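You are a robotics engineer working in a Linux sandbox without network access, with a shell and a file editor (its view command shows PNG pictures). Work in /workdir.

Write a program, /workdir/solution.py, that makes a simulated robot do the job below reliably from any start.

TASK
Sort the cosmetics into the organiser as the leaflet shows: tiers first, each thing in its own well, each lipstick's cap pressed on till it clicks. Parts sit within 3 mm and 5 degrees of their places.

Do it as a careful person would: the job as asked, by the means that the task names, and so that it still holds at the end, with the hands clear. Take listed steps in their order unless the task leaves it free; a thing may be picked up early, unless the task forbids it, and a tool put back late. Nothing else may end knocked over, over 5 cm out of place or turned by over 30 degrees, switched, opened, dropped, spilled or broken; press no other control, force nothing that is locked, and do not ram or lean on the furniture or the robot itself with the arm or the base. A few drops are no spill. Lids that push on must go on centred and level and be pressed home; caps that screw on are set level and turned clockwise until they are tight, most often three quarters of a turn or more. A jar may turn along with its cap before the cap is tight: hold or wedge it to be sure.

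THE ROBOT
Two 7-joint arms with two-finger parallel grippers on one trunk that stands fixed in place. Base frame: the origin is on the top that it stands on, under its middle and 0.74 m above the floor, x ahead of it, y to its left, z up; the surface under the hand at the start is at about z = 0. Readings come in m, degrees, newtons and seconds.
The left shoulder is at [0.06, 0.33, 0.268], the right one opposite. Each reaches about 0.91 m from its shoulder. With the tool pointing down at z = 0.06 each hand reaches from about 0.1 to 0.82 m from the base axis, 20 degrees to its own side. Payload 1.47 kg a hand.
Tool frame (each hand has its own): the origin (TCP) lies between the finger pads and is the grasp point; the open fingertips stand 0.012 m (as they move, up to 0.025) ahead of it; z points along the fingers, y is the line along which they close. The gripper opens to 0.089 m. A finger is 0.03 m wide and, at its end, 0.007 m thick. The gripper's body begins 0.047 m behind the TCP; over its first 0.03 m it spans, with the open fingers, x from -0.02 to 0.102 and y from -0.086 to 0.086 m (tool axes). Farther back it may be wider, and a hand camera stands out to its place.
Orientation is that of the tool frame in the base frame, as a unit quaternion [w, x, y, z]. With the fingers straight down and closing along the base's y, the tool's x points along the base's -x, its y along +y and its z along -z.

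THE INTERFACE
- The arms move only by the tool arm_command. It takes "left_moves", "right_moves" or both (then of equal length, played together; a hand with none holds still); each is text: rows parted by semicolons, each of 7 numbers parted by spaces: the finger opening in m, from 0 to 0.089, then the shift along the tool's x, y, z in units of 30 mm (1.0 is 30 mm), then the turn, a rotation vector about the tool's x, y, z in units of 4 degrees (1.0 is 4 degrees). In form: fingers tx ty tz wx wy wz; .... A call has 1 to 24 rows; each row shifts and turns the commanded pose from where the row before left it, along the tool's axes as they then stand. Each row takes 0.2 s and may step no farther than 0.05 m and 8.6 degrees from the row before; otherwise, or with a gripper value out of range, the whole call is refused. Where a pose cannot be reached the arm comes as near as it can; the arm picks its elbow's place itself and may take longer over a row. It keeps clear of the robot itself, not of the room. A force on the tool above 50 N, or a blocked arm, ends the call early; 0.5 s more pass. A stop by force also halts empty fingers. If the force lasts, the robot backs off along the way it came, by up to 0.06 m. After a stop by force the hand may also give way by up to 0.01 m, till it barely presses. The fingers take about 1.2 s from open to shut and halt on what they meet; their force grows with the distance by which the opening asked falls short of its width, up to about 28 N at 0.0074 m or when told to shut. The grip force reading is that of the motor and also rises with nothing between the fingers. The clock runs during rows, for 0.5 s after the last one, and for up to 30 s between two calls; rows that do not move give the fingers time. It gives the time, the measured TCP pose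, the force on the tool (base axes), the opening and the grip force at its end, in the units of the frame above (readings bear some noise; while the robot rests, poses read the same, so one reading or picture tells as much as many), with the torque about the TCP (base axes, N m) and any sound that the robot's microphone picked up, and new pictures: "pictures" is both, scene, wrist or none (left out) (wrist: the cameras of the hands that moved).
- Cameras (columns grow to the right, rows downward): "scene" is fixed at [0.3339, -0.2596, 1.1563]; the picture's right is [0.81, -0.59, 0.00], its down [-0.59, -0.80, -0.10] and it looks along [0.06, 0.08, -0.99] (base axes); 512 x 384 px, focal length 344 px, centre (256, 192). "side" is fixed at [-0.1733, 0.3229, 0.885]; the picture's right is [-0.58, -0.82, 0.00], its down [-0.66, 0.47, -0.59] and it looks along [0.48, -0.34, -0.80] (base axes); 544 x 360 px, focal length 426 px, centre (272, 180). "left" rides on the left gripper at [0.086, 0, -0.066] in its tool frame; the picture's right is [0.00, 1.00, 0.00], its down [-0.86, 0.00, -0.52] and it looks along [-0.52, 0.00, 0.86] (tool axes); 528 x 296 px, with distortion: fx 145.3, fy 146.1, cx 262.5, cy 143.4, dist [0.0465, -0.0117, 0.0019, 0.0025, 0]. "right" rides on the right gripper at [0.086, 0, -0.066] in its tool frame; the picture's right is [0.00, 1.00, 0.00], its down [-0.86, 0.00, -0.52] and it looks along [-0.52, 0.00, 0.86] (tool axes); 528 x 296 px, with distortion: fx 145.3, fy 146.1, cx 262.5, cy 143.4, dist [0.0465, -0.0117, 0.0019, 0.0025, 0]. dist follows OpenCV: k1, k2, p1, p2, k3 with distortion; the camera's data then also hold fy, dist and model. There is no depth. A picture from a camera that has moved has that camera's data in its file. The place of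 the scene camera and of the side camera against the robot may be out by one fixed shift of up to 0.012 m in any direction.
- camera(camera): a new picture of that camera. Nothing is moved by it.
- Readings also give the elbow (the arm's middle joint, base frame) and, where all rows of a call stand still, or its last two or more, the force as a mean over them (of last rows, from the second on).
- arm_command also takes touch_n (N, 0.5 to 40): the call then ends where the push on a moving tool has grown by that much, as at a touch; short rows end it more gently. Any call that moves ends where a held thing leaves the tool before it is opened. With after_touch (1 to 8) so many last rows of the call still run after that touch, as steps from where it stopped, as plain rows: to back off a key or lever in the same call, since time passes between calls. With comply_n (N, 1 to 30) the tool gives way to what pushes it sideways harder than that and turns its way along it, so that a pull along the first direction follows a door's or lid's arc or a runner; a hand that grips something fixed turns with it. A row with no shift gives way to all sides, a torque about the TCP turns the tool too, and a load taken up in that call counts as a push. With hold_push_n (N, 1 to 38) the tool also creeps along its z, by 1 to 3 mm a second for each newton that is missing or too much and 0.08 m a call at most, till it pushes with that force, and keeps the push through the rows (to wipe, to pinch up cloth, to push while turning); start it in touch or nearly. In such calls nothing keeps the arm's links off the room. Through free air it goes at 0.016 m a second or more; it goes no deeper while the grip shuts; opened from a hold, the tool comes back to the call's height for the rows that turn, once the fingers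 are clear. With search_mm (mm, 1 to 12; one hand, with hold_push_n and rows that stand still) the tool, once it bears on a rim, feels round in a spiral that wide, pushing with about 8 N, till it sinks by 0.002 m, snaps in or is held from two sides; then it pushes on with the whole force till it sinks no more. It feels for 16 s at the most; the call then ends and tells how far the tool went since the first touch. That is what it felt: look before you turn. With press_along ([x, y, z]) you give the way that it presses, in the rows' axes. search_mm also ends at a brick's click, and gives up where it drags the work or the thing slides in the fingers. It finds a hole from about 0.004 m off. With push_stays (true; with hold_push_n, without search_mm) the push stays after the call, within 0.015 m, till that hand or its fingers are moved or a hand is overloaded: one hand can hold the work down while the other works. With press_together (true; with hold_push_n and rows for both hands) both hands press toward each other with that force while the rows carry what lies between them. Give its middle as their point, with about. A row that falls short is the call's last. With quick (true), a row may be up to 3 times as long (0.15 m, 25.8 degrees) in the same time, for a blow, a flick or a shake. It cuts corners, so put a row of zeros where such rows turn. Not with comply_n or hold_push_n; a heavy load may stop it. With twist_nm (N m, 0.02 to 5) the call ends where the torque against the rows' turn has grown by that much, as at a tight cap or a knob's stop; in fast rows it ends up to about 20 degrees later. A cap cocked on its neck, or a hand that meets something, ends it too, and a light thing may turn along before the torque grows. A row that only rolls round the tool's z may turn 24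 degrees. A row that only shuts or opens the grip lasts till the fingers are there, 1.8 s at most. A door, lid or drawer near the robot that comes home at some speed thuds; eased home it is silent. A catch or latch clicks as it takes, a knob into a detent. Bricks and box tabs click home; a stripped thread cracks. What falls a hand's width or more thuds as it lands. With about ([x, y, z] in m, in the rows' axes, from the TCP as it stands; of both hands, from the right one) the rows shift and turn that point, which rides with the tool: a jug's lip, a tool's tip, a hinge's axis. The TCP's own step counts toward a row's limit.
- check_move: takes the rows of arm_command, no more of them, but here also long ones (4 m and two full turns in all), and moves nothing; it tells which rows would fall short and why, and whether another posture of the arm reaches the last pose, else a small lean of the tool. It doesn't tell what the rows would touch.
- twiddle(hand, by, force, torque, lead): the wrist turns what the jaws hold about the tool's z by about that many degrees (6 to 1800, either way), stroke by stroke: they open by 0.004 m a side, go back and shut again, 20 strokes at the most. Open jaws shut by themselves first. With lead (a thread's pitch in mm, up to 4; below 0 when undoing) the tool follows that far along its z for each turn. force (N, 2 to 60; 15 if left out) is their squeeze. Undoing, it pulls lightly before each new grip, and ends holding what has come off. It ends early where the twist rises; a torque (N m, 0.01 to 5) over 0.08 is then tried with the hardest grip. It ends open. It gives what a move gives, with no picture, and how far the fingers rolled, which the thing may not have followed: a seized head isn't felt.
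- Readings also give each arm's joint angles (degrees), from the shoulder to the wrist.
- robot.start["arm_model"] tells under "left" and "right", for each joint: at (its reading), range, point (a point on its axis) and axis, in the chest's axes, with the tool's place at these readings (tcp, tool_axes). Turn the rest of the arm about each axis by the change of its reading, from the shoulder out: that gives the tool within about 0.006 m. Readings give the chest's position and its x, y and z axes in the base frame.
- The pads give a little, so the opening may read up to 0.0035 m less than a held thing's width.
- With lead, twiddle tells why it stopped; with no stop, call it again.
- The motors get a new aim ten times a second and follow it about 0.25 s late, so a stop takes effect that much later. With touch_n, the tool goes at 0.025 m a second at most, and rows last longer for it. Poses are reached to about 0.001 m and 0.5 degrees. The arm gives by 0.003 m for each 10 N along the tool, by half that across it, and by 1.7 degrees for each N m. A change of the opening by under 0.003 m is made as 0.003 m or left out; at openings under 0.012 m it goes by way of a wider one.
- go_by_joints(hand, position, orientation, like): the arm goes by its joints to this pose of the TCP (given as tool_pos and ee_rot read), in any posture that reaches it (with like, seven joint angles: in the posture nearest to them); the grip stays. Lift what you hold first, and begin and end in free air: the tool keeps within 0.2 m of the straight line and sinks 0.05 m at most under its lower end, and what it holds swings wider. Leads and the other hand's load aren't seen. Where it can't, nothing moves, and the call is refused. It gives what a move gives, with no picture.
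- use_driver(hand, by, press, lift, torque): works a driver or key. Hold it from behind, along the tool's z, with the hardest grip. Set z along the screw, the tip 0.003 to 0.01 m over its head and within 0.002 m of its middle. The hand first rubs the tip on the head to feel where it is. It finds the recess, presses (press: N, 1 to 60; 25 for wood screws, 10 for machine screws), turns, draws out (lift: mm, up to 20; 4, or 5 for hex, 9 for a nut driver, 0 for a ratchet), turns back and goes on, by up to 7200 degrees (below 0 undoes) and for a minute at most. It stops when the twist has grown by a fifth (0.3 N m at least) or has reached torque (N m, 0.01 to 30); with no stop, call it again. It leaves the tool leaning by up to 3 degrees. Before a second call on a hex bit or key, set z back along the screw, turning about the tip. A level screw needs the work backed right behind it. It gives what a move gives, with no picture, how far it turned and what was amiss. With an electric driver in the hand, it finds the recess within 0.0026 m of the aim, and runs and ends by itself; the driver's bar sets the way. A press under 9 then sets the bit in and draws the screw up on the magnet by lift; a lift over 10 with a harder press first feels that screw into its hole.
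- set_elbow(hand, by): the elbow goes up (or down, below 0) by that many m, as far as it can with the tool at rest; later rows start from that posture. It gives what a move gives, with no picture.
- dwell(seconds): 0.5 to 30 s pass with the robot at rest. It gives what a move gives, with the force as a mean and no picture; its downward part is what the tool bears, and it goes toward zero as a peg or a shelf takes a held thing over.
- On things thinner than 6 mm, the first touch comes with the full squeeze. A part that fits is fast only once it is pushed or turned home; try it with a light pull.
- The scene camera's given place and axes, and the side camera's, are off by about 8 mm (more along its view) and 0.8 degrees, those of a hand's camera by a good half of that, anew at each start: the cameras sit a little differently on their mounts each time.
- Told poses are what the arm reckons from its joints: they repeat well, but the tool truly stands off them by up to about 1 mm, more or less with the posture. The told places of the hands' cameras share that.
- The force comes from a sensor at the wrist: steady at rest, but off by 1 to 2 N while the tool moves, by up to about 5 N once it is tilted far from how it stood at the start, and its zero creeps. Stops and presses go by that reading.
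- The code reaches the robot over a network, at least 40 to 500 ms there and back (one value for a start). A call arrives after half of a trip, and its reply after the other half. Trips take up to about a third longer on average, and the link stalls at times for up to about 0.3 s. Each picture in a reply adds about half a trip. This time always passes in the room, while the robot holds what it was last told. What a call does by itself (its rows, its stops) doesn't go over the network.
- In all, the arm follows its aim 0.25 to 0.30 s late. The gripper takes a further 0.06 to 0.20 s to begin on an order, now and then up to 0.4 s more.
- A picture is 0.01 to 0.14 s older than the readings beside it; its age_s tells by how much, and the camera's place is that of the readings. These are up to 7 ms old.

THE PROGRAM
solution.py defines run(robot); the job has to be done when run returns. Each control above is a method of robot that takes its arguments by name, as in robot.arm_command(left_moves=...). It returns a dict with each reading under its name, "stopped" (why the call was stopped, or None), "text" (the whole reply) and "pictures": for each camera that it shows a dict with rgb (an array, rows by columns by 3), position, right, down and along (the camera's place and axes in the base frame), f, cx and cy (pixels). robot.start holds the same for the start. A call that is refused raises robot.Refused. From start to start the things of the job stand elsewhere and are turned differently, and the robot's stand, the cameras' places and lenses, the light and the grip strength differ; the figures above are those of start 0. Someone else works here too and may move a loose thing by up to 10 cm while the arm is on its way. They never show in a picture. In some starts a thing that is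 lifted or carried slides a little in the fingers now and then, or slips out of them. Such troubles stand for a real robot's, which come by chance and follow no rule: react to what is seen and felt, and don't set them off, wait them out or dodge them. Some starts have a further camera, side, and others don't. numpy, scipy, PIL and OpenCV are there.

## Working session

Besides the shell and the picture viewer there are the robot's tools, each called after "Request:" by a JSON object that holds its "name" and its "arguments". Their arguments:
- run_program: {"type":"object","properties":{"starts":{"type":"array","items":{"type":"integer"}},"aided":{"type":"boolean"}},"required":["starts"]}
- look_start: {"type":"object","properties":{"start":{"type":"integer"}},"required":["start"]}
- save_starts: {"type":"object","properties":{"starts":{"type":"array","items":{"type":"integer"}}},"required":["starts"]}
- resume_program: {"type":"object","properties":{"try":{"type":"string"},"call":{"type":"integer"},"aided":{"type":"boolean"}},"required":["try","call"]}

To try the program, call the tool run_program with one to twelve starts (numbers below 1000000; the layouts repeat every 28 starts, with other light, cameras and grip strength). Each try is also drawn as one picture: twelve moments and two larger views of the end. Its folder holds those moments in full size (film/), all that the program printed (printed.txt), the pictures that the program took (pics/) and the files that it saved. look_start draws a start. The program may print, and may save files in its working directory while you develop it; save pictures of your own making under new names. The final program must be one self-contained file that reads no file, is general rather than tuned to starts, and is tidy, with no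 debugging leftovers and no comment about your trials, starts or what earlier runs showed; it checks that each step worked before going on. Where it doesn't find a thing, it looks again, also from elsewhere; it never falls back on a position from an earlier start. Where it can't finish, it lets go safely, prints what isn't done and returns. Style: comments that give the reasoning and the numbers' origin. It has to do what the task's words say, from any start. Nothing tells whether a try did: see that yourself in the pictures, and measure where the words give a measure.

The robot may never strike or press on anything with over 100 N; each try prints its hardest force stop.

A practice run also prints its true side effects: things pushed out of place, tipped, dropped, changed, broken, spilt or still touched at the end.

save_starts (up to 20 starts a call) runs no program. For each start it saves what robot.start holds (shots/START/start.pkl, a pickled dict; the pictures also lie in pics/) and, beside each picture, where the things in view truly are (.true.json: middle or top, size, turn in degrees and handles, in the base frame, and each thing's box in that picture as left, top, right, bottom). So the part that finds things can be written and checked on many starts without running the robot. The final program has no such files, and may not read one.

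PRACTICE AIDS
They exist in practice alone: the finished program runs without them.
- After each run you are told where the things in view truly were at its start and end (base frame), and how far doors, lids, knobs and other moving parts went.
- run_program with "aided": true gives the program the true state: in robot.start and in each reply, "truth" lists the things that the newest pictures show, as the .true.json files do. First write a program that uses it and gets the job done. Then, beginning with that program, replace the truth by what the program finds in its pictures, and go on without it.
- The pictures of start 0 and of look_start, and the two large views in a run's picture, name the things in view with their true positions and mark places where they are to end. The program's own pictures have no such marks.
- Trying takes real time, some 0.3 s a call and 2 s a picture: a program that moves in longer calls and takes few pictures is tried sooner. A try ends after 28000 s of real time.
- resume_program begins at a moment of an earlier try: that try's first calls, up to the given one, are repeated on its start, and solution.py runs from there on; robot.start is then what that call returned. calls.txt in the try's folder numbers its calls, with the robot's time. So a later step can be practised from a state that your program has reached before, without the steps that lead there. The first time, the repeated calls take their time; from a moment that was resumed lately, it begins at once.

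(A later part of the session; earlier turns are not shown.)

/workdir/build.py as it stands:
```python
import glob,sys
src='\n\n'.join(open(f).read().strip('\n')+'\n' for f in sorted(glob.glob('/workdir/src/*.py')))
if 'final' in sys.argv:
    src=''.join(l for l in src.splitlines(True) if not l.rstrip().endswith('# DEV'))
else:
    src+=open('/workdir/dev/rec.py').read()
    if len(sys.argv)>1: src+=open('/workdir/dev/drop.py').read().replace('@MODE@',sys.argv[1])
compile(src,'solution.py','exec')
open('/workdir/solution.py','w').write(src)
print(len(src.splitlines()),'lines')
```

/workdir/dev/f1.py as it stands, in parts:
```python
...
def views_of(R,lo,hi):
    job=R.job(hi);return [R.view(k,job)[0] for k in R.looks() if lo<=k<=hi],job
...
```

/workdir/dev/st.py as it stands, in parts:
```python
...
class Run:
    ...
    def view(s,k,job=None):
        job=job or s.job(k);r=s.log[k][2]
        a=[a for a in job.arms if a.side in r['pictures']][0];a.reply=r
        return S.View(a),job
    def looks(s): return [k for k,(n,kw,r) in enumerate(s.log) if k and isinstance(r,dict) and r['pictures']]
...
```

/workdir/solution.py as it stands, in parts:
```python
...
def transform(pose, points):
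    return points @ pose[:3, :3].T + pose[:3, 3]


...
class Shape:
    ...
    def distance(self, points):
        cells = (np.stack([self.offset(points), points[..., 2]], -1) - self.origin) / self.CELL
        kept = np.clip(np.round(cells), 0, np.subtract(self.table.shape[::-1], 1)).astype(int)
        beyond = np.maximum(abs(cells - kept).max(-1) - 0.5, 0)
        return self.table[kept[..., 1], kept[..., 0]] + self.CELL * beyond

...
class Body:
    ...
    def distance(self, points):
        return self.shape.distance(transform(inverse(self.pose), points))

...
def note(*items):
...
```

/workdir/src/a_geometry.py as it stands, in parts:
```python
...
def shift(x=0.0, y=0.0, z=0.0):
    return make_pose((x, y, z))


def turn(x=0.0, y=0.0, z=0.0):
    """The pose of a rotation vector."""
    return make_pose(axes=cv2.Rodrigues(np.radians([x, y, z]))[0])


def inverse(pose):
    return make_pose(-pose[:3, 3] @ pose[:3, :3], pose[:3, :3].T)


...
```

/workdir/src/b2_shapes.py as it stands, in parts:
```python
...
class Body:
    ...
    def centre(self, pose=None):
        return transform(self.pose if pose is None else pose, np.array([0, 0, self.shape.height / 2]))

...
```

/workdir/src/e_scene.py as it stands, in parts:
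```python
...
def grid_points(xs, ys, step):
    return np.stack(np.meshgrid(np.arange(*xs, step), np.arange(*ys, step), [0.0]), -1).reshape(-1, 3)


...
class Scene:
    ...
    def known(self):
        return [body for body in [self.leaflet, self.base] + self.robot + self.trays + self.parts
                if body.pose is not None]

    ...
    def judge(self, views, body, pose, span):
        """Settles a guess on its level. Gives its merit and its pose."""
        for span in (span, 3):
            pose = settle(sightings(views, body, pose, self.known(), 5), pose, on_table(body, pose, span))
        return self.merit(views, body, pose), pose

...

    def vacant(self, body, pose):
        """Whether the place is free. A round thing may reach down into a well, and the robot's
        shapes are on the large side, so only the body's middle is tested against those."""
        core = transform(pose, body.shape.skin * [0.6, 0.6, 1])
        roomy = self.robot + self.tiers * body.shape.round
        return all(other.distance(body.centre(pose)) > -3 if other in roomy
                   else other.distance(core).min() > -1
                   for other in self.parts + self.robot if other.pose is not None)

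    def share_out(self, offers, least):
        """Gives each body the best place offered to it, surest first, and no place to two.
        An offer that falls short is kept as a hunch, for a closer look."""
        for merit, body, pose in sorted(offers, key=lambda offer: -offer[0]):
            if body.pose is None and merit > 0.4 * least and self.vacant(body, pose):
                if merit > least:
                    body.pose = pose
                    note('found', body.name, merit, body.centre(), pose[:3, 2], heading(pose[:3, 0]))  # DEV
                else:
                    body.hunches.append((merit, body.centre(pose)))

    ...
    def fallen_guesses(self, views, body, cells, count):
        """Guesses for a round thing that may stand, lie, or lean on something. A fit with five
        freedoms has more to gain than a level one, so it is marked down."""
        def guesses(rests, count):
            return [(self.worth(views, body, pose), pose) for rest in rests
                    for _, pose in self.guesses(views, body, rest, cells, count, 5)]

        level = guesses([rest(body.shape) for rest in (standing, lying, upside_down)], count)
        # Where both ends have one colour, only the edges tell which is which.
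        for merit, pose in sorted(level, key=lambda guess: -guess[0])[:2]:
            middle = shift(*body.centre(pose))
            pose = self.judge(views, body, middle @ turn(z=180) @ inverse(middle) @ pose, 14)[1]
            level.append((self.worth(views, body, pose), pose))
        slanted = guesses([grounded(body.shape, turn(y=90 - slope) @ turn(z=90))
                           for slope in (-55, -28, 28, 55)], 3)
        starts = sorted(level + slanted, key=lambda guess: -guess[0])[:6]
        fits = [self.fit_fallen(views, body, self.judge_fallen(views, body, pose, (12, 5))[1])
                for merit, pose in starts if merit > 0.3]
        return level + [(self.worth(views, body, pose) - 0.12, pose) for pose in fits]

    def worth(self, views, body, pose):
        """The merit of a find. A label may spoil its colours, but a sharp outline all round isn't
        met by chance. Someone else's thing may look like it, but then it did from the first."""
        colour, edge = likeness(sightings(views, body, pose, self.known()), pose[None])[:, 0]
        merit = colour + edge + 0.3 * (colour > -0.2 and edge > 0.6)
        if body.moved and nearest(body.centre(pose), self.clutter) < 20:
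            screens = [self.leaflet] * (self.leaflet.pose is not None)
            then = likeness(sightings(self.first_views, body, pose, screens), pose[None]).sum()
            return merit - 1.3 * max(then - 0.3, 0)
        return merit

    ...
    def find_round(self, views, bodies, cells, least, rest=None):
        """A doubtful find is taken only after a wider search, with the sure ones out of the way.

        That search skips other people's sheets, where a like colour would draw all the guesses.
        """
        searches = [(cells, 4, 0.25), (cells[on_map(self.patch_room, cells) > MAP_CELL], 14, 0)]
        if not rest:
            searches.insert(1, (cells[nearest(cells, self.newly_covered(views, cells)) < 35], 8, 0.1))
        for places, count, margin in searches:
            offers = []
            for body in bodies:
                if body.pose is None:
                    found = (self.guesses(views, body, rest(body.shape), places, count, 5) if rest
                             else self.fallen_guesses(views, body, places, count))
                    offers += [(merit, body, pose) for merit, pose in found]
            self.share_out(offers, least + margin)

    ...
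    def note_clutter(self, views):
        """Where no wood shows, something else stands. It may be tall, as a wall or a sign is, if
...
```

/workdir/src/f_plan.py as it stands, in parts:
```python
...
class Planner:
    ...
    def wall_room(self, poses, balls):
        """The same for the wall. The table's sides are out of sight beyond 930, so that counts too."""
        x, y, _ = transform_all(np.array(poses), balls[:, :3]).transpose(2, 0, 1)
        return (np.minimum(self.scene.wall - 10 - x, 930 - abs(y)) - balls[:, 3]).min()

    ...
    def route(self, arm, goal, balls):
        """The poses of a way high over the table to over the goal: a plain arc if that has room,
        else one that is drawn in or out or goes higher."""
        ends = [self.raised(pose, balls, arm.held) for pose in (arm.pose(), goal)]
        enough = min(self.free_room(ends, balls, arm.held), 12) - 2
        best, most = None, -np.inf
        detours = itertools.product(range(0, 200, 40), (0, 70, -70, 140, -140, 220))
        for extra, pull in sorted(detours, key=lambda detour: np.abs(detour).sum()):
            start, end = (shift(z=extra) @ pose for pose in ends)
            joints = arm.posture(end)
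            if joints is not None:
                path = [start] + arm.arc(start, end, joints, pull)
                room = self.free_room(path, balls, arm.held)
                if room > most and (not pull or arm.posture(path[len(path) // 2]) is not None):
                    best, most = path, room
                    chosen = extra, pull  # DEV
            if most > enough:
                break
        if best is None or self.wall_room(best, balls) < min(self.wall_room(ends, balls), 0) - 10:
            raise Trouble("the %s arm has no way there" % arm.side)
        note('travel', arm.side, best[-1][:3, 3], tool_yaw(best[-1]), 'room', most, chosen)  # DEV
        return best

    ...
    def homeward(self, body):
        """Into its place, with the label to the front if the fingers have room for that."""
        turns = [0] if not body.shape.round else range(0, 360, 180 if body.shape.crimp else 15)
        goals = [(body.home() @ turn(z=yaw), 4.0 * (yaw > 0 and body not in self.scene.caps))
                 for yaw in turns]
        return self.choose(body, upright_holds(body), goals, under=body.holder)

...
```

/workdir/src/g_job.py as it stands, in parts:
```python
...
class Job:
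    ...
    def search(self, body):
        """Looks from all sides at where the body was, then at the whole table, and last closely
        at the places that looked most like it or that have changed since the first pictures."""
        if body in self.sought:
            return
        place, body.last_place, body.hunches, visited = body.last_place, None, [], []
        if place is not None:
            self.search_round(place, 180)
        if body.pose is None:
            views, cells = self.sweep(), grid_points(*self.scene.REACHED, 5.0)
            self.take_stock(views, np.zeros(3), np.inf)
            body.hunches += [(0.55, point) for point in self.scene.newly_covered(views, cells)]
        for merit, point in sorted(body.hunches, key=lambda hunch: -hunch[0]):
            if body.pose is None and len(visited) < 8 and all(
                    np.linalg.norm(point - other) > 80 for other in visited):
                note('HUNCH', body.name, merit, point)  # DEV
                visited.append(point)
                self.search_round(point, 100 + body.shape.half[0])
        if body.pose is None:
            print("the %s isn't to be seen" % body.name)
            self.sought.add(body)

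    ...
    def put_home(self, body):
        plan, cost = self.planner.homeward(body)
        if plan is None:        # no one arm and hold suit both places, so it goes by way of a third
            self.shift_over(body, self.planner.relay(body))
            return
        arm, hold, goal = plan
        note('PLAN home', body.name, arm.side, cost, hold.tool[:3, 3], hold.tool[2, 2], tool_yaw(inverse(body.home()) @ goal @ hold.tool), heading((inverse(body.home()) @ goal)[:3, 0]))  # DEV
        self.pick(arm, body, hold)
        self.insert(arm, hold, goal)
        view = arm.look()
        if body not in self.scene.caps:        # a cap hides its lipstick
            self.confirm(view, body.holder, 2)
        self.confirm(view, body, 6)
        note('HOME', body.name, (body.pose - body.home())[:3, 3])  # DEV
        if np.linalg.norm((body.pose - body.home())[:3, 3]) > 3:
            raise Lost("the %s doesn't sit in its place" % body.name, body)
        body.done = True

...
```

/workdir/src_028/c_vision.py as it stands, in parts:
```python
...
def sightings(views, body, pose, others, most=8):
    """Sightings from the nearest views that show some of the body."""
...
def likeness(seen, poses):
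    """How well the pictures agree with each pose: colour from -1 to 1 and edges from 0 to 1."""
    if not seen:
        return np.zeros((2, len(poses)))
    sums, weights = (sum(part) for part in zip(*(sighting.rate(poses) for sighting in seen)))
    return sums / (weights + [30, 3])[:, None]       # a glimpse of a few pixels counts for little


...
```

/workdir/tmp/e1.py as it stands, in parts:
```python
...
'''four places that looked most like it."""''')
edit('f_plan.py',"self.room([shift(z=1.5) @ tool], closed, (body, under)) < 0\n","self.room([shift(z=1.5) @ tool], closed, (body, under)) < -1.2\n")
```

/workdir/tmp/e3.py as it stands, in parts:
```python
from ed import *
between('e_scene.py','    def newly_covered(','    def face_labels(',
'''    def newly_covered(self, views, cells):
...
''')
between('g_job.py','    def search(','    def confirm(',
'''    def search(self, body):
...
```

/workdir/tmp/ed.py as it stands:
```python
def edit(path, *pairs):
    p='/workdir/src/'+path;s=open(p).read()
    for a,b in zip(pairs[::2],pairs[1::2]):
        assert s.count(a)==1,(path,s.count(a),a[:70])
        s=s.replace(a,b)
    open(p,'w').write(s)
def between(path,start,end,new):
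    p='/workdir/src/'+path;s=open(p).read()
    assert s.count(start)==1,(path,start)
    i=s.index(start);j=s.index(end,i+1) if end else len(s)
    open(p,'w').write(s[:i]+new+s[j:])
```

View /workdir/tmp/a.png

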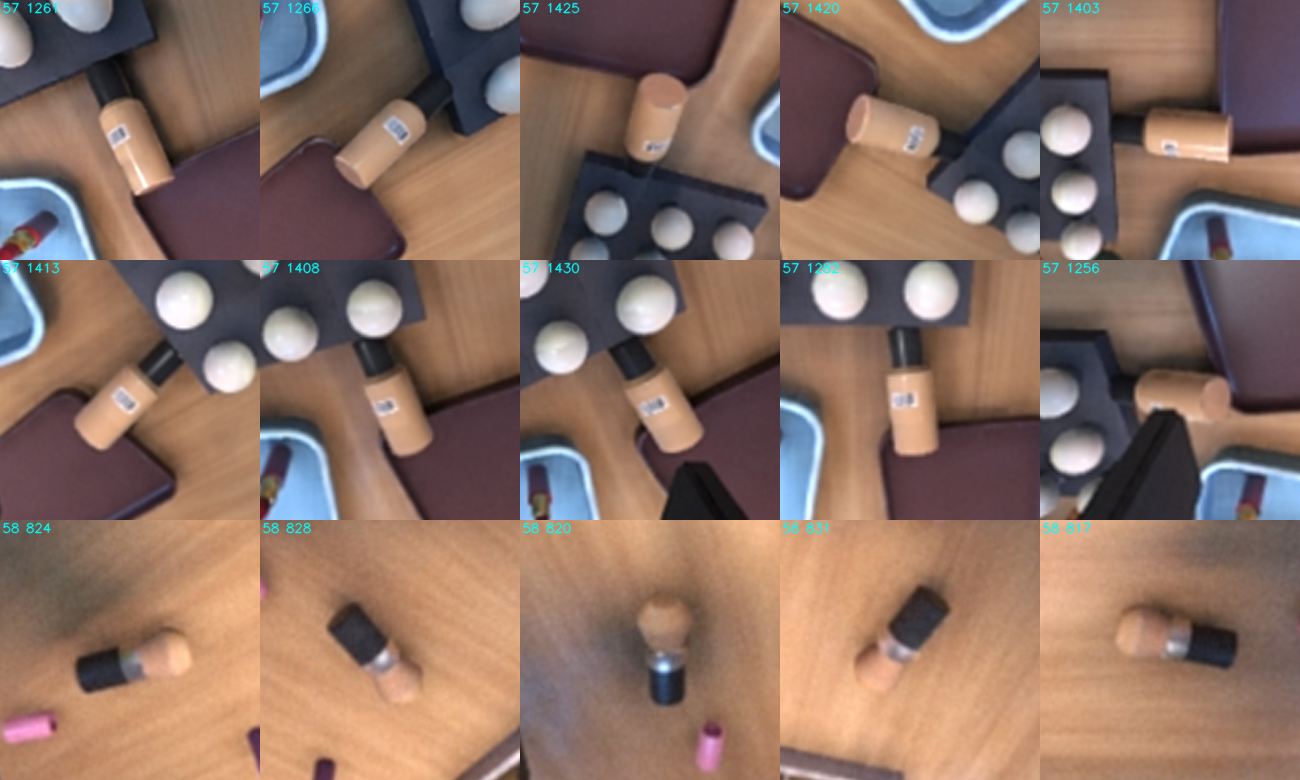

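```bash
cd /workdir/dev; cat f4.py | head -40; cat > g12.py <<'EOF'
from f4 import *
S.note=lambda *a:None
cases=[('029_start57','foundation',1386,1425,(440,430),100),('029_start57','foundation',1251,1283,(453,345),180),('029_start58','kabuki',804,831,(303,-548),100),('029_start58','kabuki',1641,1677,(292,-545),100)]
for run,name,a,z,mid,rad in [cases[int(k)] for k in sys.argv[1:]]:
    R=Run(run);views,job=views_of(R,a,z);sc=job.scene;b=sc.by[name];b.pose=None;b.moved=True
    j0=R.job(110);sc.first_views=[R.view(k,job)[0] for k in R.looks()[:20]];j0.scene.note_clutter(sc.first_views);sc.clutter,sc.patch_room=j0.scene.clutter,j0.scene.patch_room
    cells=S.grid_points(*sc.REACHED,5.0);cells=cells[np.linalg.norm(cells[:,:2]-mid,axis=1)<rad];so=sc.share_out
    print(run,name,len(views))
    def spy(of,least):
        for m,_,p in sorted(of,key=lambda o:-o[0])[:3]:
            ce=S.likeness(S.sightings(views,b,p,sc.known()),p[None])[:,0]
            print('  %.2f/%.2f'%(m,least),ce.round(2),b.centre(p).round(0),p[:3,2].round(2),sc.vacant(b,p))
        print('  --');so(of,least)
    sc.share_out=spy;sc.find_round(views,[b],cells,0.85)
EOF
export OMP_NUM_THREADS=1; python3 g12.py 0 1 > ../tmp/o1 & python3 g12.py 2 3 > ../tmp/o2; wait; cat ../tmp/o1 ../tmp/o2
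```

```text
from f1 import *
def truth_at(R,lo,hi,name):
    T=[t for k in R.looks() if lo<=k<=hi for t in R.log[k][2].get('truth',[]) if name in t['name']]
    return T[-1] if T else None
if __name__=='__main__':
  ims=[];R=Run('024_start44')
  for lo,hi,name in((130,155,'low tier'),(363,382,'middle tier'),(401,419,'middle tier')):
    views,job=views_of(R,lo,hi);sc=job.scene;b=sc.by[name];b.pose=None
    T=truth_at(R,lo,hi,name);print(len(views),T['centre'],{k:v for k,v in T.items() if k not in('centre','name','box')})
    mid=np.array(T['centre'][:2])*1000
    cells=S.grid_points(*sc.REACHED,14.0);cells=cells[np.linalg.norm(cells[:,:2]-mid,axis=1)<180]
    sc.tiers=[t for t in sc.tiers if t.pose is not None or t is b]
    st=sc.standing_tiers(views,cells,10);of=sc.fallen_tier(views,b,cells)
    for m,_,p in sorted(st,key=lambda o:-o[0])[:4]: print(' st %.2f'%m,desc(b,p))
    for m,_,p in of: print('   %.2f'%m,desc(b,p))
    b.pose=max(st+of,key=lambda o:o[0])[2] if st+of else S.shift(*mid)
    ims+=[crop(v,b,sc.known(),260,dots=k==0) for k,v in enumerate((views*2)[:5])]
  montage(ims,'../tmp/a.png',5)
029_start57 foundation 5
  0.58/1.10 [0.28 0.3 ] [450. 440.  16.] [-0.75  0.66  0.  ] True
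  0.57/1.10 [0.31 0.26] [415. 438.  16.] [0.49 0.87 0.  ] True
  0.52/1.10 [0.21 0.43] [427. 428.  38.] [ 0.17  0.71 -0.68] True
  --
  --
  0.58/0.85 [0.28 0.3 ] [450. 440.  16.] [-0.75  0.66  0.  ] True
  0.57/0.85 [0.31 0.26] [415. 438.  16.] [0.49 0.87 0.  ] True
  0.52/0.85 [0.21 0.43] [427. 428.  38.] [ 0.17  0.71 -0.68] True
  --
029_start57 foundation 6
  0.63/1.10 [0.34 0.29] [462. 445.  16.] [-0.79  0.61  0.  ] True
  0.63/1.10 [0.4  0.35] [446. 437.  16.] [-0.36  0.81  0.46] True
  0.63/1.10 [0.36 0.26] [411. 446.  16.] [0.27 0.96 0.  ] True
  --
  1.15/0.95 [0.23 0.74] [437. 422.  25.] [-0.1   0.95 -0.28] True
  1.00/0.95 [0.21 0.61] [436. 422.  28.] [-0.03  0.91 -0.42] True
  0.80/0.95 [0.32 0.48] [438. 428.  16.] [-0.17  0.99  0.  ] True
  --
  --
029_start58 kabuki 5
  0.81/1.10 [0.35 0.58] [ 301. -547.   14.] [0.29 0.95 0.06] True
  0.79/1.10 [0.35 0.56] [ 301. -548.   13.] [0.29 0.96 0.04] True
  0.72/1.10 [0.29 0.43] [ 307. -551.   18.] [0.51 0.86 0.06] True
  --
  0.94/0.95 [0.34 0.6 ] [ 301. -548.   18.] [0.28 0.96 0.06] True
  0.81/0.95 [0.35 0.58] [ 301. -547.   14.] [0.29 0.95 0.06] True
  0.79/0.95 [0.35 0.56] [ 301. -548.   13.] [0.29 0.96 0.04] True
  --
  0.81/0.85 [0.35 0.58] [ 301. -547.   14.] [0.29 0.95 0.06] True
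  0.79/0.85 [0.35 0.56] [ 301. -548.   13.] [0.29 0.96 0.04] True
  0.72/0.85 [0.29 0.43] [ 307. -551.   18.] [0.51 0.86 0.06] True
  --
029_start58 kabuki 5
  1.26/1.10 [0.36 0.6 ] [ 291. -544.   18.] [0.25 0.97 0.06] True
  0.84/1.10 [0.37 0.59] [ 291. -545.   13.] [0.25 0.97 0.04] True
  0.81/1.10 [0.36 0.56] [ 293. -545.   18.] [0.29 0.94 0.18] True
  --
  --
  --
```

```bash
cd /workdir/tmp; cat > e4.py <<'EOF'
from ed import *
edit('e_scene.py',
'''        # Where both ends have one colour, only the edges tell which is which.
        for merit, pose in sorted(level, key=lambda guess: -guess[0])[:2]:
            middle = shift(*body.centre(pose))
            pose = self.judge(views, body, middle @ turn(z=180) @ inverse(middle) @ pose, 14)[1]
            level.append((self.worth(views, body, pose), pose))
''',
'''        # Where colours leave it open which way it lies, the edges have to tell.
        lying_down = [guess for guess in level if not abs(guess[1][2, 2]) > 0.9 and guess[0] > 0.3]
        for (_, pose), yaw in itertools.product(
                sorted(lying_down, key=lambda guess: -guess[0])[:2], range(30, 360, 30)):
            middle = shift(*body.centre(pose))
            pose = self.judge(views, body, middle @ turn(z=yaw) @ inverse(middle) @ pose, 16)[1]
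            level.append((self.worth(views, body, pose), pose))
''',
'''        merit = colour + edge + 0.3 * (colour > -0.2 and edge > 0.6)
''','''        merit = colour + edge + np.interp(edge, [0.5, 0.62], [0, 0.3]) * (colour > -0.2)
''',
'''        for places, count, margin in searches:
            offers = []
''','''        offers = []
        for places, count, margin in searches:
''')
EOF
python3 e4.py; cd ..; python3 build.py; cd dev; export OMP_NUM_THREADS=1; (time python3 g12.py 0 1) > ../tmp/o1 2>&1 & python3 g12.py 2 3 > ../tmp/o2; wait; cat ../tmp/o1 ../tmp/o2; sed -n 150,170p ../runs/029_start58/notes.txt | cut -c1-140
```

```text
2438 lines
029_start57 foundation 5
  1.14/1.10 [0.21 0.75] [437. 423.  24.] [-0.11  0.94 -0.31] True
  1.12/1.10 [0.23 0.71] [437. 425.  22.] [-0.11  0.95 -0.28] True
  1.12/1.10 [0.23 0.7 ] [437. 425.  22.] [-0.11  0.95 -0.28] True
  --
  1.14/0.95 [0.21 0.75] [437. 423.  24.] [-0.11  0.94 -0.31] False
  1.12/0.95 [0.23 0.71] [437. 425.  22.] [-0.11  0.95 -0.28] False
  1.12/0.95 [0.23 0.7 ] [437. 425.  22.] [-0.11  0.95 -0.28] False
  --
  1.14/0.85 [0.21 0.75] [437. 423.  24.] [-0.11  0.94 -0.31] False
  1.12/0.85 [0.23 0.71] [437. 425.  22.] [-0.11  0.95 -0.28] False
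  1.12/0.85 [0.23 0.7 ] [437. 425.  22.] [-0.11  0.95 -0.28] False
  --
029_start57 foundation 6
  0.66/1.10 [0.33 0.33] [450. 431.  16.] [-0.51  0.86  0.  ] True
  0.66/1.10 [0.32 0.34] [468. 446.  16.] [-0.09  1.    0.  ] True
  0.64/1.10 [0.32 0.33] [463. 446.  16.] [0.05 1.   0.  ] True
  --
  1.15/0.95 [0.23 0.74] [437. 422.  25.] [-0.1   0.95 -0.28] True
  1.14/0.95 [0.23 0.73] [437. 423.  25.] [-0.1   0.95 -0.29] True
  0.97/0.95 [0.21 0.61] [436. 422.  28.] [-0.03  0.91 -0.42] True
  --
  1.15/0.85 [0.23 0.74] [437. 422.  25.] [-0.1   0.95 -0.28] False
  1.14/0.85 [0.23 0.73] [437. 423.  25.] [-0.1   0.95 -0.29] False
  0.97/0.85 [0.21 0.61] [436. 422.  28.] [-0.03  0.91 -0.42] False
  --

real	0m52.761s
user	0m51.527s
sys	0m0.770s
029_start58 kabuki 5
  1.18/1.10 [0.34 0.6 ] [ 301. -548.   18.] [0.28 0.96 0.06] True
  1.04/1.10 [0.33 0.56] [ 302. -549.   18.] [0.35 0.93 0.06] True
  1.02/1.10 [0.33 0.55] [ 300. -548.   18.] [0.2  0.98 0.06] True
  --
  1.18/0.95 [0.34 0.6 ] [ 301. -548.   18.] [0.28 0.96 0.06] False
  1.04/0.95 [0.33 0.56] [ 302. -549.   18.] [0.35 0.93 0.06] False
  1.02/0.95 [0.33 0.55] [ 300. -548.   18.] [0.2  0.98 0.06] False
  --
  1.18/0.85 [0.34 0.6 ] [ 301. -548.   18.] [0.28 0.96 0.06] False
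  1.04/0.85 [0.33 0.56] [ 302. -549.   18.] [0.35 0.93 0.06] False
  1.02/0.85 [0.33 0.55] [ 300. -548.   18.] [0.2  0.98 0.06] False
  --
029_start58 kabuki 5
  1.22/1.10 [0.36 0.6 ] [ 291. -545.   18.] [0.23 0.97 0.06] True
  1.21/1.10 [0.36 0.6 ] [ 291. -545.   18.] [0.25 0.97 0.06] True
  1.21/1.10 [0.36 0.6 ] [ 291. -544.   18.] [0.25 0.97 0.06] True
  --
  1.22/0.95 [0.36 0.6 ] [ 291. -545.   18.] [0.23 0.97 0.06] False
  1.21/0.95 [0.36 0.6 ] [ 291. -545.   18.] [0.25 0.97 0.06] False
  1.21/0.95 [0.36 0.6 ] [ 291. -544.   18.] [0.25 0.97 0.06] False
  --
  1.22/0.85 [0.36 0.6 ] [ 291. -545.   18.] [0.23 0.97 0.06] False
  1.21/0.85 [0.36 0.6 ] [ 291. -545.   18.] [0.25 0.97 0.06] False
  1.21/0.85 [0.36 0.6 ] [ 291. -544.   18.] [0.25 0.97 0.06] False
  --
247   elbow [-148 43.4 108 39.0] [-72.7 -1.76 .00 7.2] [-88.1 -1.70 15.1 7.1]
249   elbow [-71.4 -11.4 26.8 17.9] [-41.7 -10.1 .02 22.4] [-41.2 -10.1 -.40 22.4]
252   elbow [-12.5 -29.1 26.3 39.3] [18.8 -25.7 .02 51.4] [17.5 -25.6 1.10 50.9]
255   elbow [45.8 -45.1 26.0 61.5] [76.1 -40.5 -.00 79.7] [73.2 -40.4 2.40 78.0]
257   elbow [76.7 -53.6 25.1 95.8] [99.1 -48.9 3.8 112] [97.7 -49.0 5.0 111]
259   elbow [108 -53.2 29.7 129] [130 -47.3 3.8 144] [130 -47.8 3.0 144]
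261 confirm red cap 1.27 1.34 .96 [-.29 -.22] .23
265 confirm red cap 1.33 1.33 .98 [.39 -.15] .05
269 width red cap 20.7 20.9 32.9
270 inhand [1.23 1.23] [.61 -.00]
270 travel right [337 -520 174] -210 room -13.5 [.00 .00]
273   elbow [126 -46.0 -28.9 120] [94.4 -41.0 1.33 101] [95.5 -40.9 .10 102]
274 heard thud
274 DROP red cap [63.8 -76.7 139] [82.7 -54.5 167]
274 TROUBLE the red cap has slipped out of the fingers
276 travel right [145 -54.3 180] -180 room 3.8 [.00 .00]
279 travel right [183 27.6 180] -48.0 room 37.4 [.00 .00]
281   elbow [122 -21.1 -48.1 -45.7] [71.1 -14.0 .01 -61.0] [69.8 -14.1 1.30 -61.1]
283 travel right [-80.0 -87.0 231] -76.0 room -38.5 [.00 -140]
286   elbow [170 -14.5 -61.3 4.3] [105 -6.7 -.00 -7.3] [170 -14.5 -61.3 4.3]
286 SHORT [177 8.3] [170 -14.5 -61.3 126 -14.6 61.5 4.3] 
```

View /workdir/runs/029_start58/film.png

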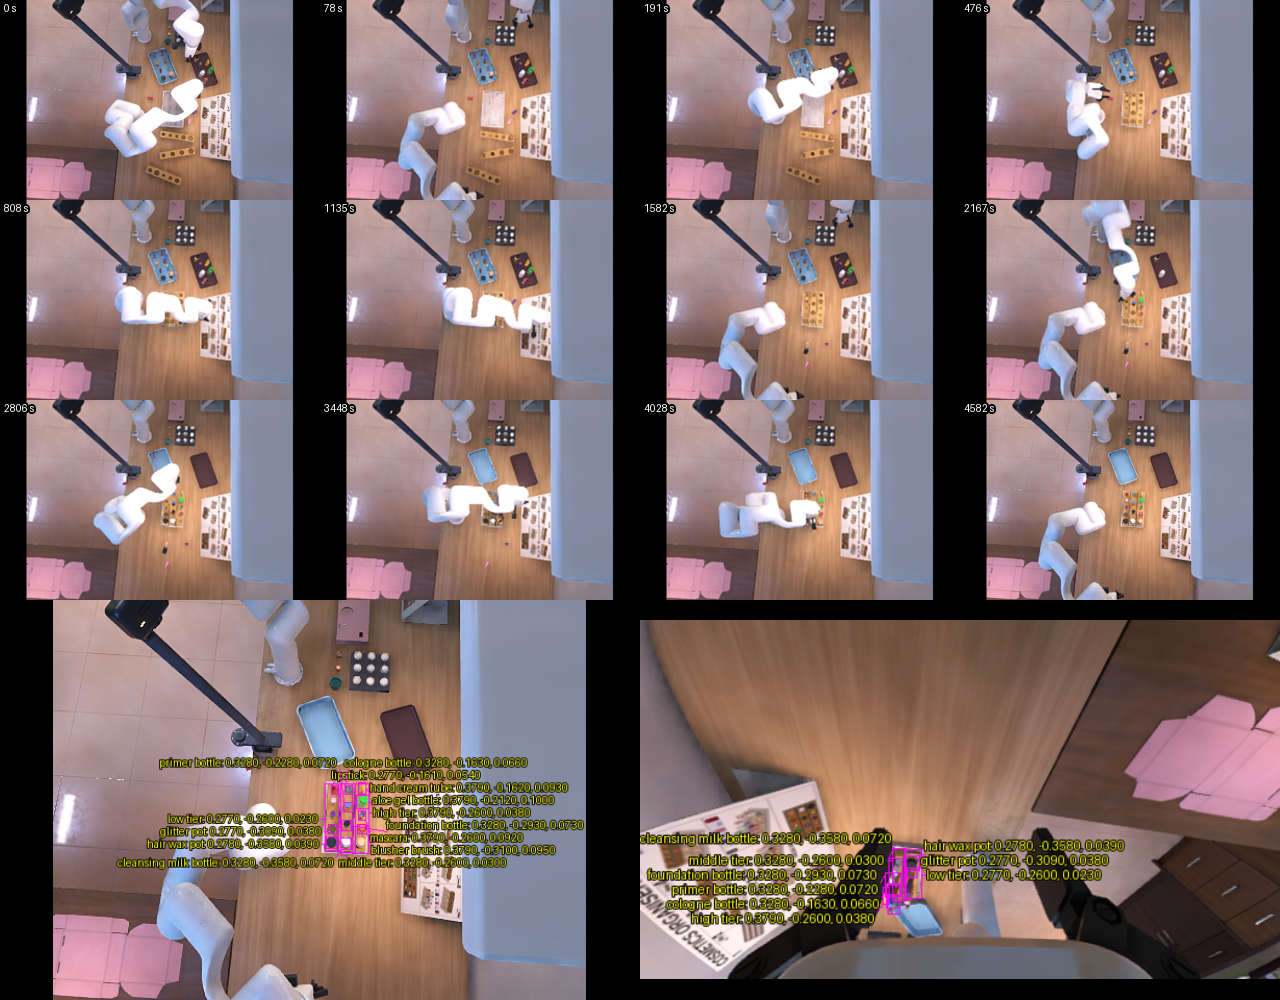

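```bash
cd /workdir; for r in runs/026_* runs/028_* runs/029_*; do echo -n "$(basename $r): "; grep " travel " $r/notes.txt | awk '{for(i=1;i<=NF;i++) if($i=="room" && $(i+1)+0<0) printf "%s(%s %s %s %s)%s ", $1,$3,$4,$5,$6,$(i+1)}' | cut -c1-420; echo; done
```

```text
026_start52: 
026_start53: 
026_start54: 
026_start55: 322(left [570 463 173])-.41 

026_start71: 
026_start72: 
026_start73: 
028_start50: 
028_start57: 
028_start58: 247(right [133 -190 159])-.65 269(right [336 -519 173])-11.0 285(right [75.9 -120 180])-47.0 

028_start59: 
028_start60: 
028_start61: 
029_start47: 
029_start57: 1479(left [-.78 -126 186])-61.5 1481(left [150 -82.9 186])-46.0 1482(left [200 780 350])-44.5 1483(left [523 -66.8 186])-44.0 2020(left [13.0 -124 186])-71.0 2022(left [21.3 -127 186])-64.0 2023(left [668 74.0 231])-39.0 2024(left [581 18.9 186])-43.5 2025(left [506 -5.5 186])-18.0 2394(left [-3.7 134 186])-4.5 2401(left [41.9 -125 186])-56.5 2403(left [147 -73.7 186])-47.0 2404(left [358 576 186])-46.0 2405(left [16

029_start58: 246(right [133 -189 159])-.87 270(right [337 -520 174])-13.5 283(right [-80.0 -87.0 231])-38.5 286(right [32.0 -180 180])-69.5 289(right [98.1 -118 180])-9.7 848(right [58.5 -121 180])-44.0 849(right [164 -69.1 180])-34.0 

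029_start61: 
```

```bash
cd /workdir/tmp; cat > e5.py <<'EOF'
from ed import *
between('e_scene.py','    def vacant(','    def share_out(',
'''    def vacant(self, body, pose):
        """Whether the place is free of other parts. A round thing may reach down into a well.
        What is seen right by the robot's mast or arms is a part of them, or else out of reach."""
        core, centre = transform(pose, body.shape.skin * [0.6, 0.6, 1]), body.centre(pose)
        return all(other.distance(centre) > 20 for other in self.robot) and all(
            other.distance(centre) > -3 if body.shape.round and other in self.tiers
            else other.distance(core).min() > -1 for other in self.parts if other.pose is not None)

''')
edit('f_plan.py',
'''        if best is None or self.wall_room(best, balls) < min(self.wall_room(ends, balls), 0) - 10:
''','''        if (most < min(enough, 0) - 20       # by so much the robot's own shapes are too large
                or self.wall_room(best, balls) < min(self.wall_room(ends, balls), 0) - 10):
''')
edit('g_job.py',
'''        for merit, point in sorted(body.hunches''','''        for _, point in sorted(body.hunches''',
"note('HUNCH', body.name, merit, point)","note('HUNCH', body.name, _, point)",
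'''        plan, cost = self.planner.homeward(body)
''','''        plan = self.planner.homeward(body)[0]
''',
"note('PLAN home', body.name, arm.side, cost, hold.tool","note('PLAN home', body.name, arm.side, hold.tool")
EOF
python3 e5.py; cd ..; python3 build.py final; python3 -m pyflakes solution.py 2>&1 | head; awk 'length>105' solution.py | wc -l; awk 'length>110' solution.py | wc -l; awk 'length>100' solution.py | wc -l; python3 - <<'EOF'
import ast,re,collections
s=open('/workdir/solution.py').read();t=ast.parse(s)
words=collections.Counter(re.findall(r'[A-Za-z_]\w*',s))
for n in ast.walk(t):
    if isinstance(n,(ast.FunctionDef,ast.ClassDef)) and words[n.name]<2: print('unused',n.name)
    if isinstance(n,ast.FunctionDef):
        st={x.id for x in ast.walk(n) if isinstance(x,ast.Name) and isinstance(x.ctx,ast.Store)}|{a.arg for a in n.args.args}
        ld={x.id for x in ast.walk(n) if isinstance(x,ast.Name) and isinstance(x.ctx,ast.Load)}
        u=st-ld-{'_','self'}
        if u: print(n.name,u)
for n in t.body:
    if isinstance(n,ast.Assign):
        for x in ast.walk(n.targets[0]):
            if isinstance(x,ast.Name) and words[x.id]<2: print('unused',x.id)
attrs=collections.Counter(x.attr for x in ast.walk(t) if isinstance(x,ast.Attribute) and isinstance(x.ctx,ast.Load))
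print({x.attr for x in ast.walk(t) if isinstance(x,ast.Attribute) and isinstance(x.ctx,ast.Store) and not attrs[x.attr]})
EOF
awk 'length>100{print FILENAME":"FNR": "$0}' src/*.py | grep -v "# DEV" | cut -c1-150
```

```text
2332 lines
python3.13: No module named pyflakes
16
2
72
standing {'shape'}
unused run
set()
src/b1_paints.py:57:         table[name] = np.maximum(table[name], np.minimum(np.maximum(table["wood"], table["ochre"]), 0))
src/b2_shapes.py:39:         loop = np.c_[signs * (np.add(self._half_at(z), offset) - corner) + corner * normals, normals]
src/b2_shapes.py:92:         x, y = abs(points[..., 0]) - half_x + self.corner, abs(points[..., 1]) - half_y + self.corner
src/b2_shapes.py:139:         self.moved = False                       # whether it has gone missing since it was first seen
src/b2_shapes.py:144:         return transform(self.pose if pose is None else pose, np.array([0, 0, self.shape.height / 2]))
src/b3_things.py:24:     "aloe": bottle((17.5, 0, "aloe"), (17.5, 83, "green"), (13.5, 87, "green"), (13.5, 112, "green")),
src/b3_things.py:30:     "cologne": bottle((12.5, 0, "teal"), (12.5, 45.6, "teal"), (8.7, 50.4, "any"), (8.7, 72, "silver")),
src/b3_things.py:31:     "primer": bottle((14, 0, "orange"), (14, 56, "orange"), (10.5, 60.3, "blue"), (10.5, 84, "blue")),
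src/b3_things.py:32:     "foundation": bottle((16, 0, "beige"), (16, 52, "beige"), (11.6, 57, "black"), (11.6, 86, "black")),
src/b3_things.py:44:     "tube": (50, 58), "aloe": (91, 60), "mascara": (68, 45), "blusher": (35, 60), "kabuki": (22, 50),
src/b3_things.py:52:     "low tier": (25, 16, -50.6, ["red lipstick", "pink lipstick", "purple lipstick", "glitter", "wax"]),
src/b3_things.py:68:     rims = [circle_mark(x, height, COSMETICS[name].rows[1, 0] + WELL_PLAY) for x, name in wells(names)]
src/b3_things.py:78: DARK_TRAY = Shape([(-3, 0, "maroon"), (0, 14, "maroon"), (-4, 14, "maroon"), (-7, 4, "maroon"), (-74, 4)],
src/b4_hand.py:17:     across = np.linspace(radius - half_width, half_width - radius, int(1.4 * half_width / radius) + 1)
src/b4_hand.py:36:                    + [(x, 0, 0.6 * x - 130, 9) for x in (44, 54, 64, 74)]        # the camera's strut
src/c_vision.py:19:         self.rgb = cv2.remap(picture["rgb"], *maps, cv2.INTER_CUBIC, borderMode=cv2.BORDER_REPLICATE)
src/c_vision.py:131:         outside, inside = (cv2.remap(light, (pixels + side * (1 + step) * across).astype(np.float32),
src/c_vision.py:183:         return np.array([colour, edge]), np.array([self.pixel_counts.sum(), (self.scale ** 2).sum()])
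src/c_vision.py:204:         offsets = steps[best[1]] + 0.25 * (before - after) / np.minimum(before - 2 * at + after, -1e-6)
src/c_vision.py:293:     return (across @ rows[:2] - np.outer((across * pixels).sum(1), rows[2])) / depths[:, None], pixels
src/c_vision.py:339:                 body.pose = frame @ twist((values * sigmas)[order[body]]) @ inverse(frame) @ starts[body]
src/d_arm.py:109:             shares = np.clip([1 - 4 * part, 4 * part - 3] if begin or end else [1 - part, part], 0, 1)
src/d_arm.py:133:         return "short" not in self.robot.check_move(**self.rows([inverse(self.pose()) @ goal]))["text"]
src/d_arm.py:198:             self.hear(self.robot.go_by_joints(hand=self.side, like=joints.tolist(), orientation=[w, x, y, z],
src/e_scene.py:6:     return np.stack(np.meshgrid(np.arange(*xs, step), np.arange(*ys, step), [0.0]), -1).reshape(-1, 3)
src/e_scene.py:40:     tilt = np.degrees(np.arctan(((shape.rows[:, 0] - foot) / np.maximum(shape.rows[:, 1], 1)).max()))
src/e_scene.py:106:             pose = settle(sightings(views, body, pose, self.known(), 5), pose, on_table(body, pose, span))
src/e_scene.py:122:             adjust(sightings(views, body, body.pose, self.known()), {body: anyhow(body, body.pose, 3)})
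src/e_scene.py:127:         """Whether a known thing is there. Its edges tell more than its colours, which shade alters."""
src/e_scene.py:139:             along = (self.judge(views, body, pose @ shift(x=x), 14)[1] for x in (-84, -56, -28, 28, 56, 84))
src/e_scene.py:174:                  for pose in (candidates(views, body, rest, cells, yaws, count) if len(cells) else [])]
src/e_scene.py:181:             ((210 * way, -65, 0) + line * (0, 120, 0), np.array([9 * way, 0, 0])) for way in (-1, 1)]
src/e_scene.py:230:         """Offers for the missing tiers. Their heights and their wells' sizes tell which is which."""
src/e_scene.py:240:         masked = [view.without([tier for tier in self.tiers if tier.pose is not None]) for view in views]
src/e_scene.py:242:             masked, body, grounded(body.shape, turn(x=roll)), cells + [0, 0, z], np.arange(0, 180, 15), 3)]
src/e_scene.py:314:             searches.insert(1, (cells[nearest(cells, self.newly_covered(views, cells)) < 35], 8, 0.1))
src/e_scene.py:331:                     body.pose = body.pose @ turn(z=180 * round(yaw / 180) if body.shape.crimp else yaw)
src/e_scene.py:349:         room = np.min([other.distance(spots + [0, 0, 10]) for other in self.known() if other is not body]
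src/f_plan.py:47:     places = [(height / 2, 0), (height / 2, 90)] if height < 60 else [(height / 2, 0), (height / 4, 0)]
src/f_plan.py:103:                 near = np.linalg.norm(points - body.centre(), axis=1) < body.shape.reach + radii + 20
src/f_plan.py:108:         """The same for the wall. The table's sides are out of sight beyond 930, so that counts too."""
src/f_plan.py:120:         return sum(other is arm and np.less(gap(pose, tool), (8, 20)).all() for other, pose in self.tried)
src/f_plan.py:124:         tops = [body.top() for body in self.scene.parts if body.pose is not None and body is not held]
src/f_plan.py:169:         if (np.linalg.norm(tool[:2, 3] - arm.shoulder[:2]) > 860 or self.wall_room([tool], loaded) < 0
src/f_plan.py:185:         spare = np.min([np.minimum(q - arm.limits[:, 0], arm.limits[:, 1] - q) for q in (low, high)], 0)
src/f_plan.py:190:         unknown = (on_map(self.scene.tall_room, transform(tool, HOUSING[:, :3])) < HOUSING[:, 3]).any()
src/f_plan.py:250:         for body.pose, cost in self.resting_poses(body, np.eye(4), 3, 360 if body.shape.round else 45):
src/f_plan.py:252:             goals += [(body.pose @ turn(z=yaw), cost) for yaw in range(0, 360, 30 if body.shape.round else 360)]
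src/f_plan.py:259:         goals = [(goal, cost + min(self.stance(arm, goal @ hold.tool, body, hold) for arm in self.arms))
src/f_plan.py:270:             k = np.argmin([min(self.stance(arm, body.pose @ hold.tool, body, hold) for arm in self.arms)
src/f_plan.py:275:             plan, cost = self.choose(body, [leaning_hold(body, roll)], self.resting_poses(body, np.eye(4)))
src/f_plan.py:288:         rest = grounded(body.shape, turn(x=roll - np.sign(roll) * (np.degrees(np.arctan2(wide, tall)) + 12)))
src/f_plan.py:291:         return self.choose(body, holds, self.resting_poses(body, shift(z=max(10 - lowest, 0)) @ rest))[0]
src/f_plan.py:305:             return min(max(self.finger_room(pose @ hold.tool, body, hold, None) for hold in holds), 6)
src/f_plan.py:315:             stroke, gain = shift(*way * far * (1 + shape.round)), best_room(shift(*way * far) @ body.pose)
src/f_plan.py:319:                     empty = Hold(body, inverse(body.pose) @ shift(z=body.top() + 3 - spot[2]) @ tips)
src/f_plan.py:340:                     and all(arm.posture(pose) is not None for pose in (tool, self.raised(tool, balls)))):
src/g_job.py:36:         planner.tried += [(arm, goal)] * 3       # this stays on the list if the arm doesn't get there
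src/g_job.py:93:             places = ([(440, y, 230, -90 * out) for y in ys] + [(260, y, 230, 90 * out) for y in ys[::-1]]
src/g_job.py:130:                 scene.share_out(scene.standing_tiers(views, grid_points(*scene.REACHED, 14.0), count), sure)
src/g_job.py:227:         seen = [seen for body in freedoms for seen in sightings([view], body, body.pose, scene.known())]
src/g_job.py:266:             shades.append(view.light(transform(body.pose, end)) - view.light(transform(body.pose, side)))
src/g_job.py:272:         """Settles which end of a standing cap is up: its top is lit as the table is, its bore not."""
src/g_job.py:279:         body.pose = foot @ (upside_down if top - table < paint - wood - 0.6 else standing)(body.shape)
src/g_job.py:305:         arm.grip = shift(off[0, 3], 0, off[2, 3]) @ turn(y=rotation_vector(off)[1]) @ inverse(hold.tool)
src/g_job.py:315:         # Little shows of a round thing between the fingers: too little to tell a swing from a slide.
src/g_job.py:316:         spans, margin = ([0, 0, 4, 0, 0, 0], 0.2) if body.shape.round else ([0, 0, 12, 0, 12, 0], 0.04)
src/g_job.py:403:         plan = self.planner.choose(body, holds, [(body.pose, 0)], under=body.holder, in_hand=True)[0]
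src/g_job.py:431:             goals = [(arm.taken_from, 0)] + self.planner.resting_poses(body, grounded(body.shape, arm.taken_from))
src/g_job.py:478:         vantage = self.planner.vantage(body.centre(), self.planner.camera_bearing(), 66, (220, 280), body)
src/g_job.py:483:         body.pose = max((self.scene.judge([view], body, pose, 5) for pose in ways), key=lambda way: way[0])[1]
src/g_job.py:590:         rows = [[body for body in scene.cosmetics if body.holder is tier] for tier in reversed(scene.tiers)]
```

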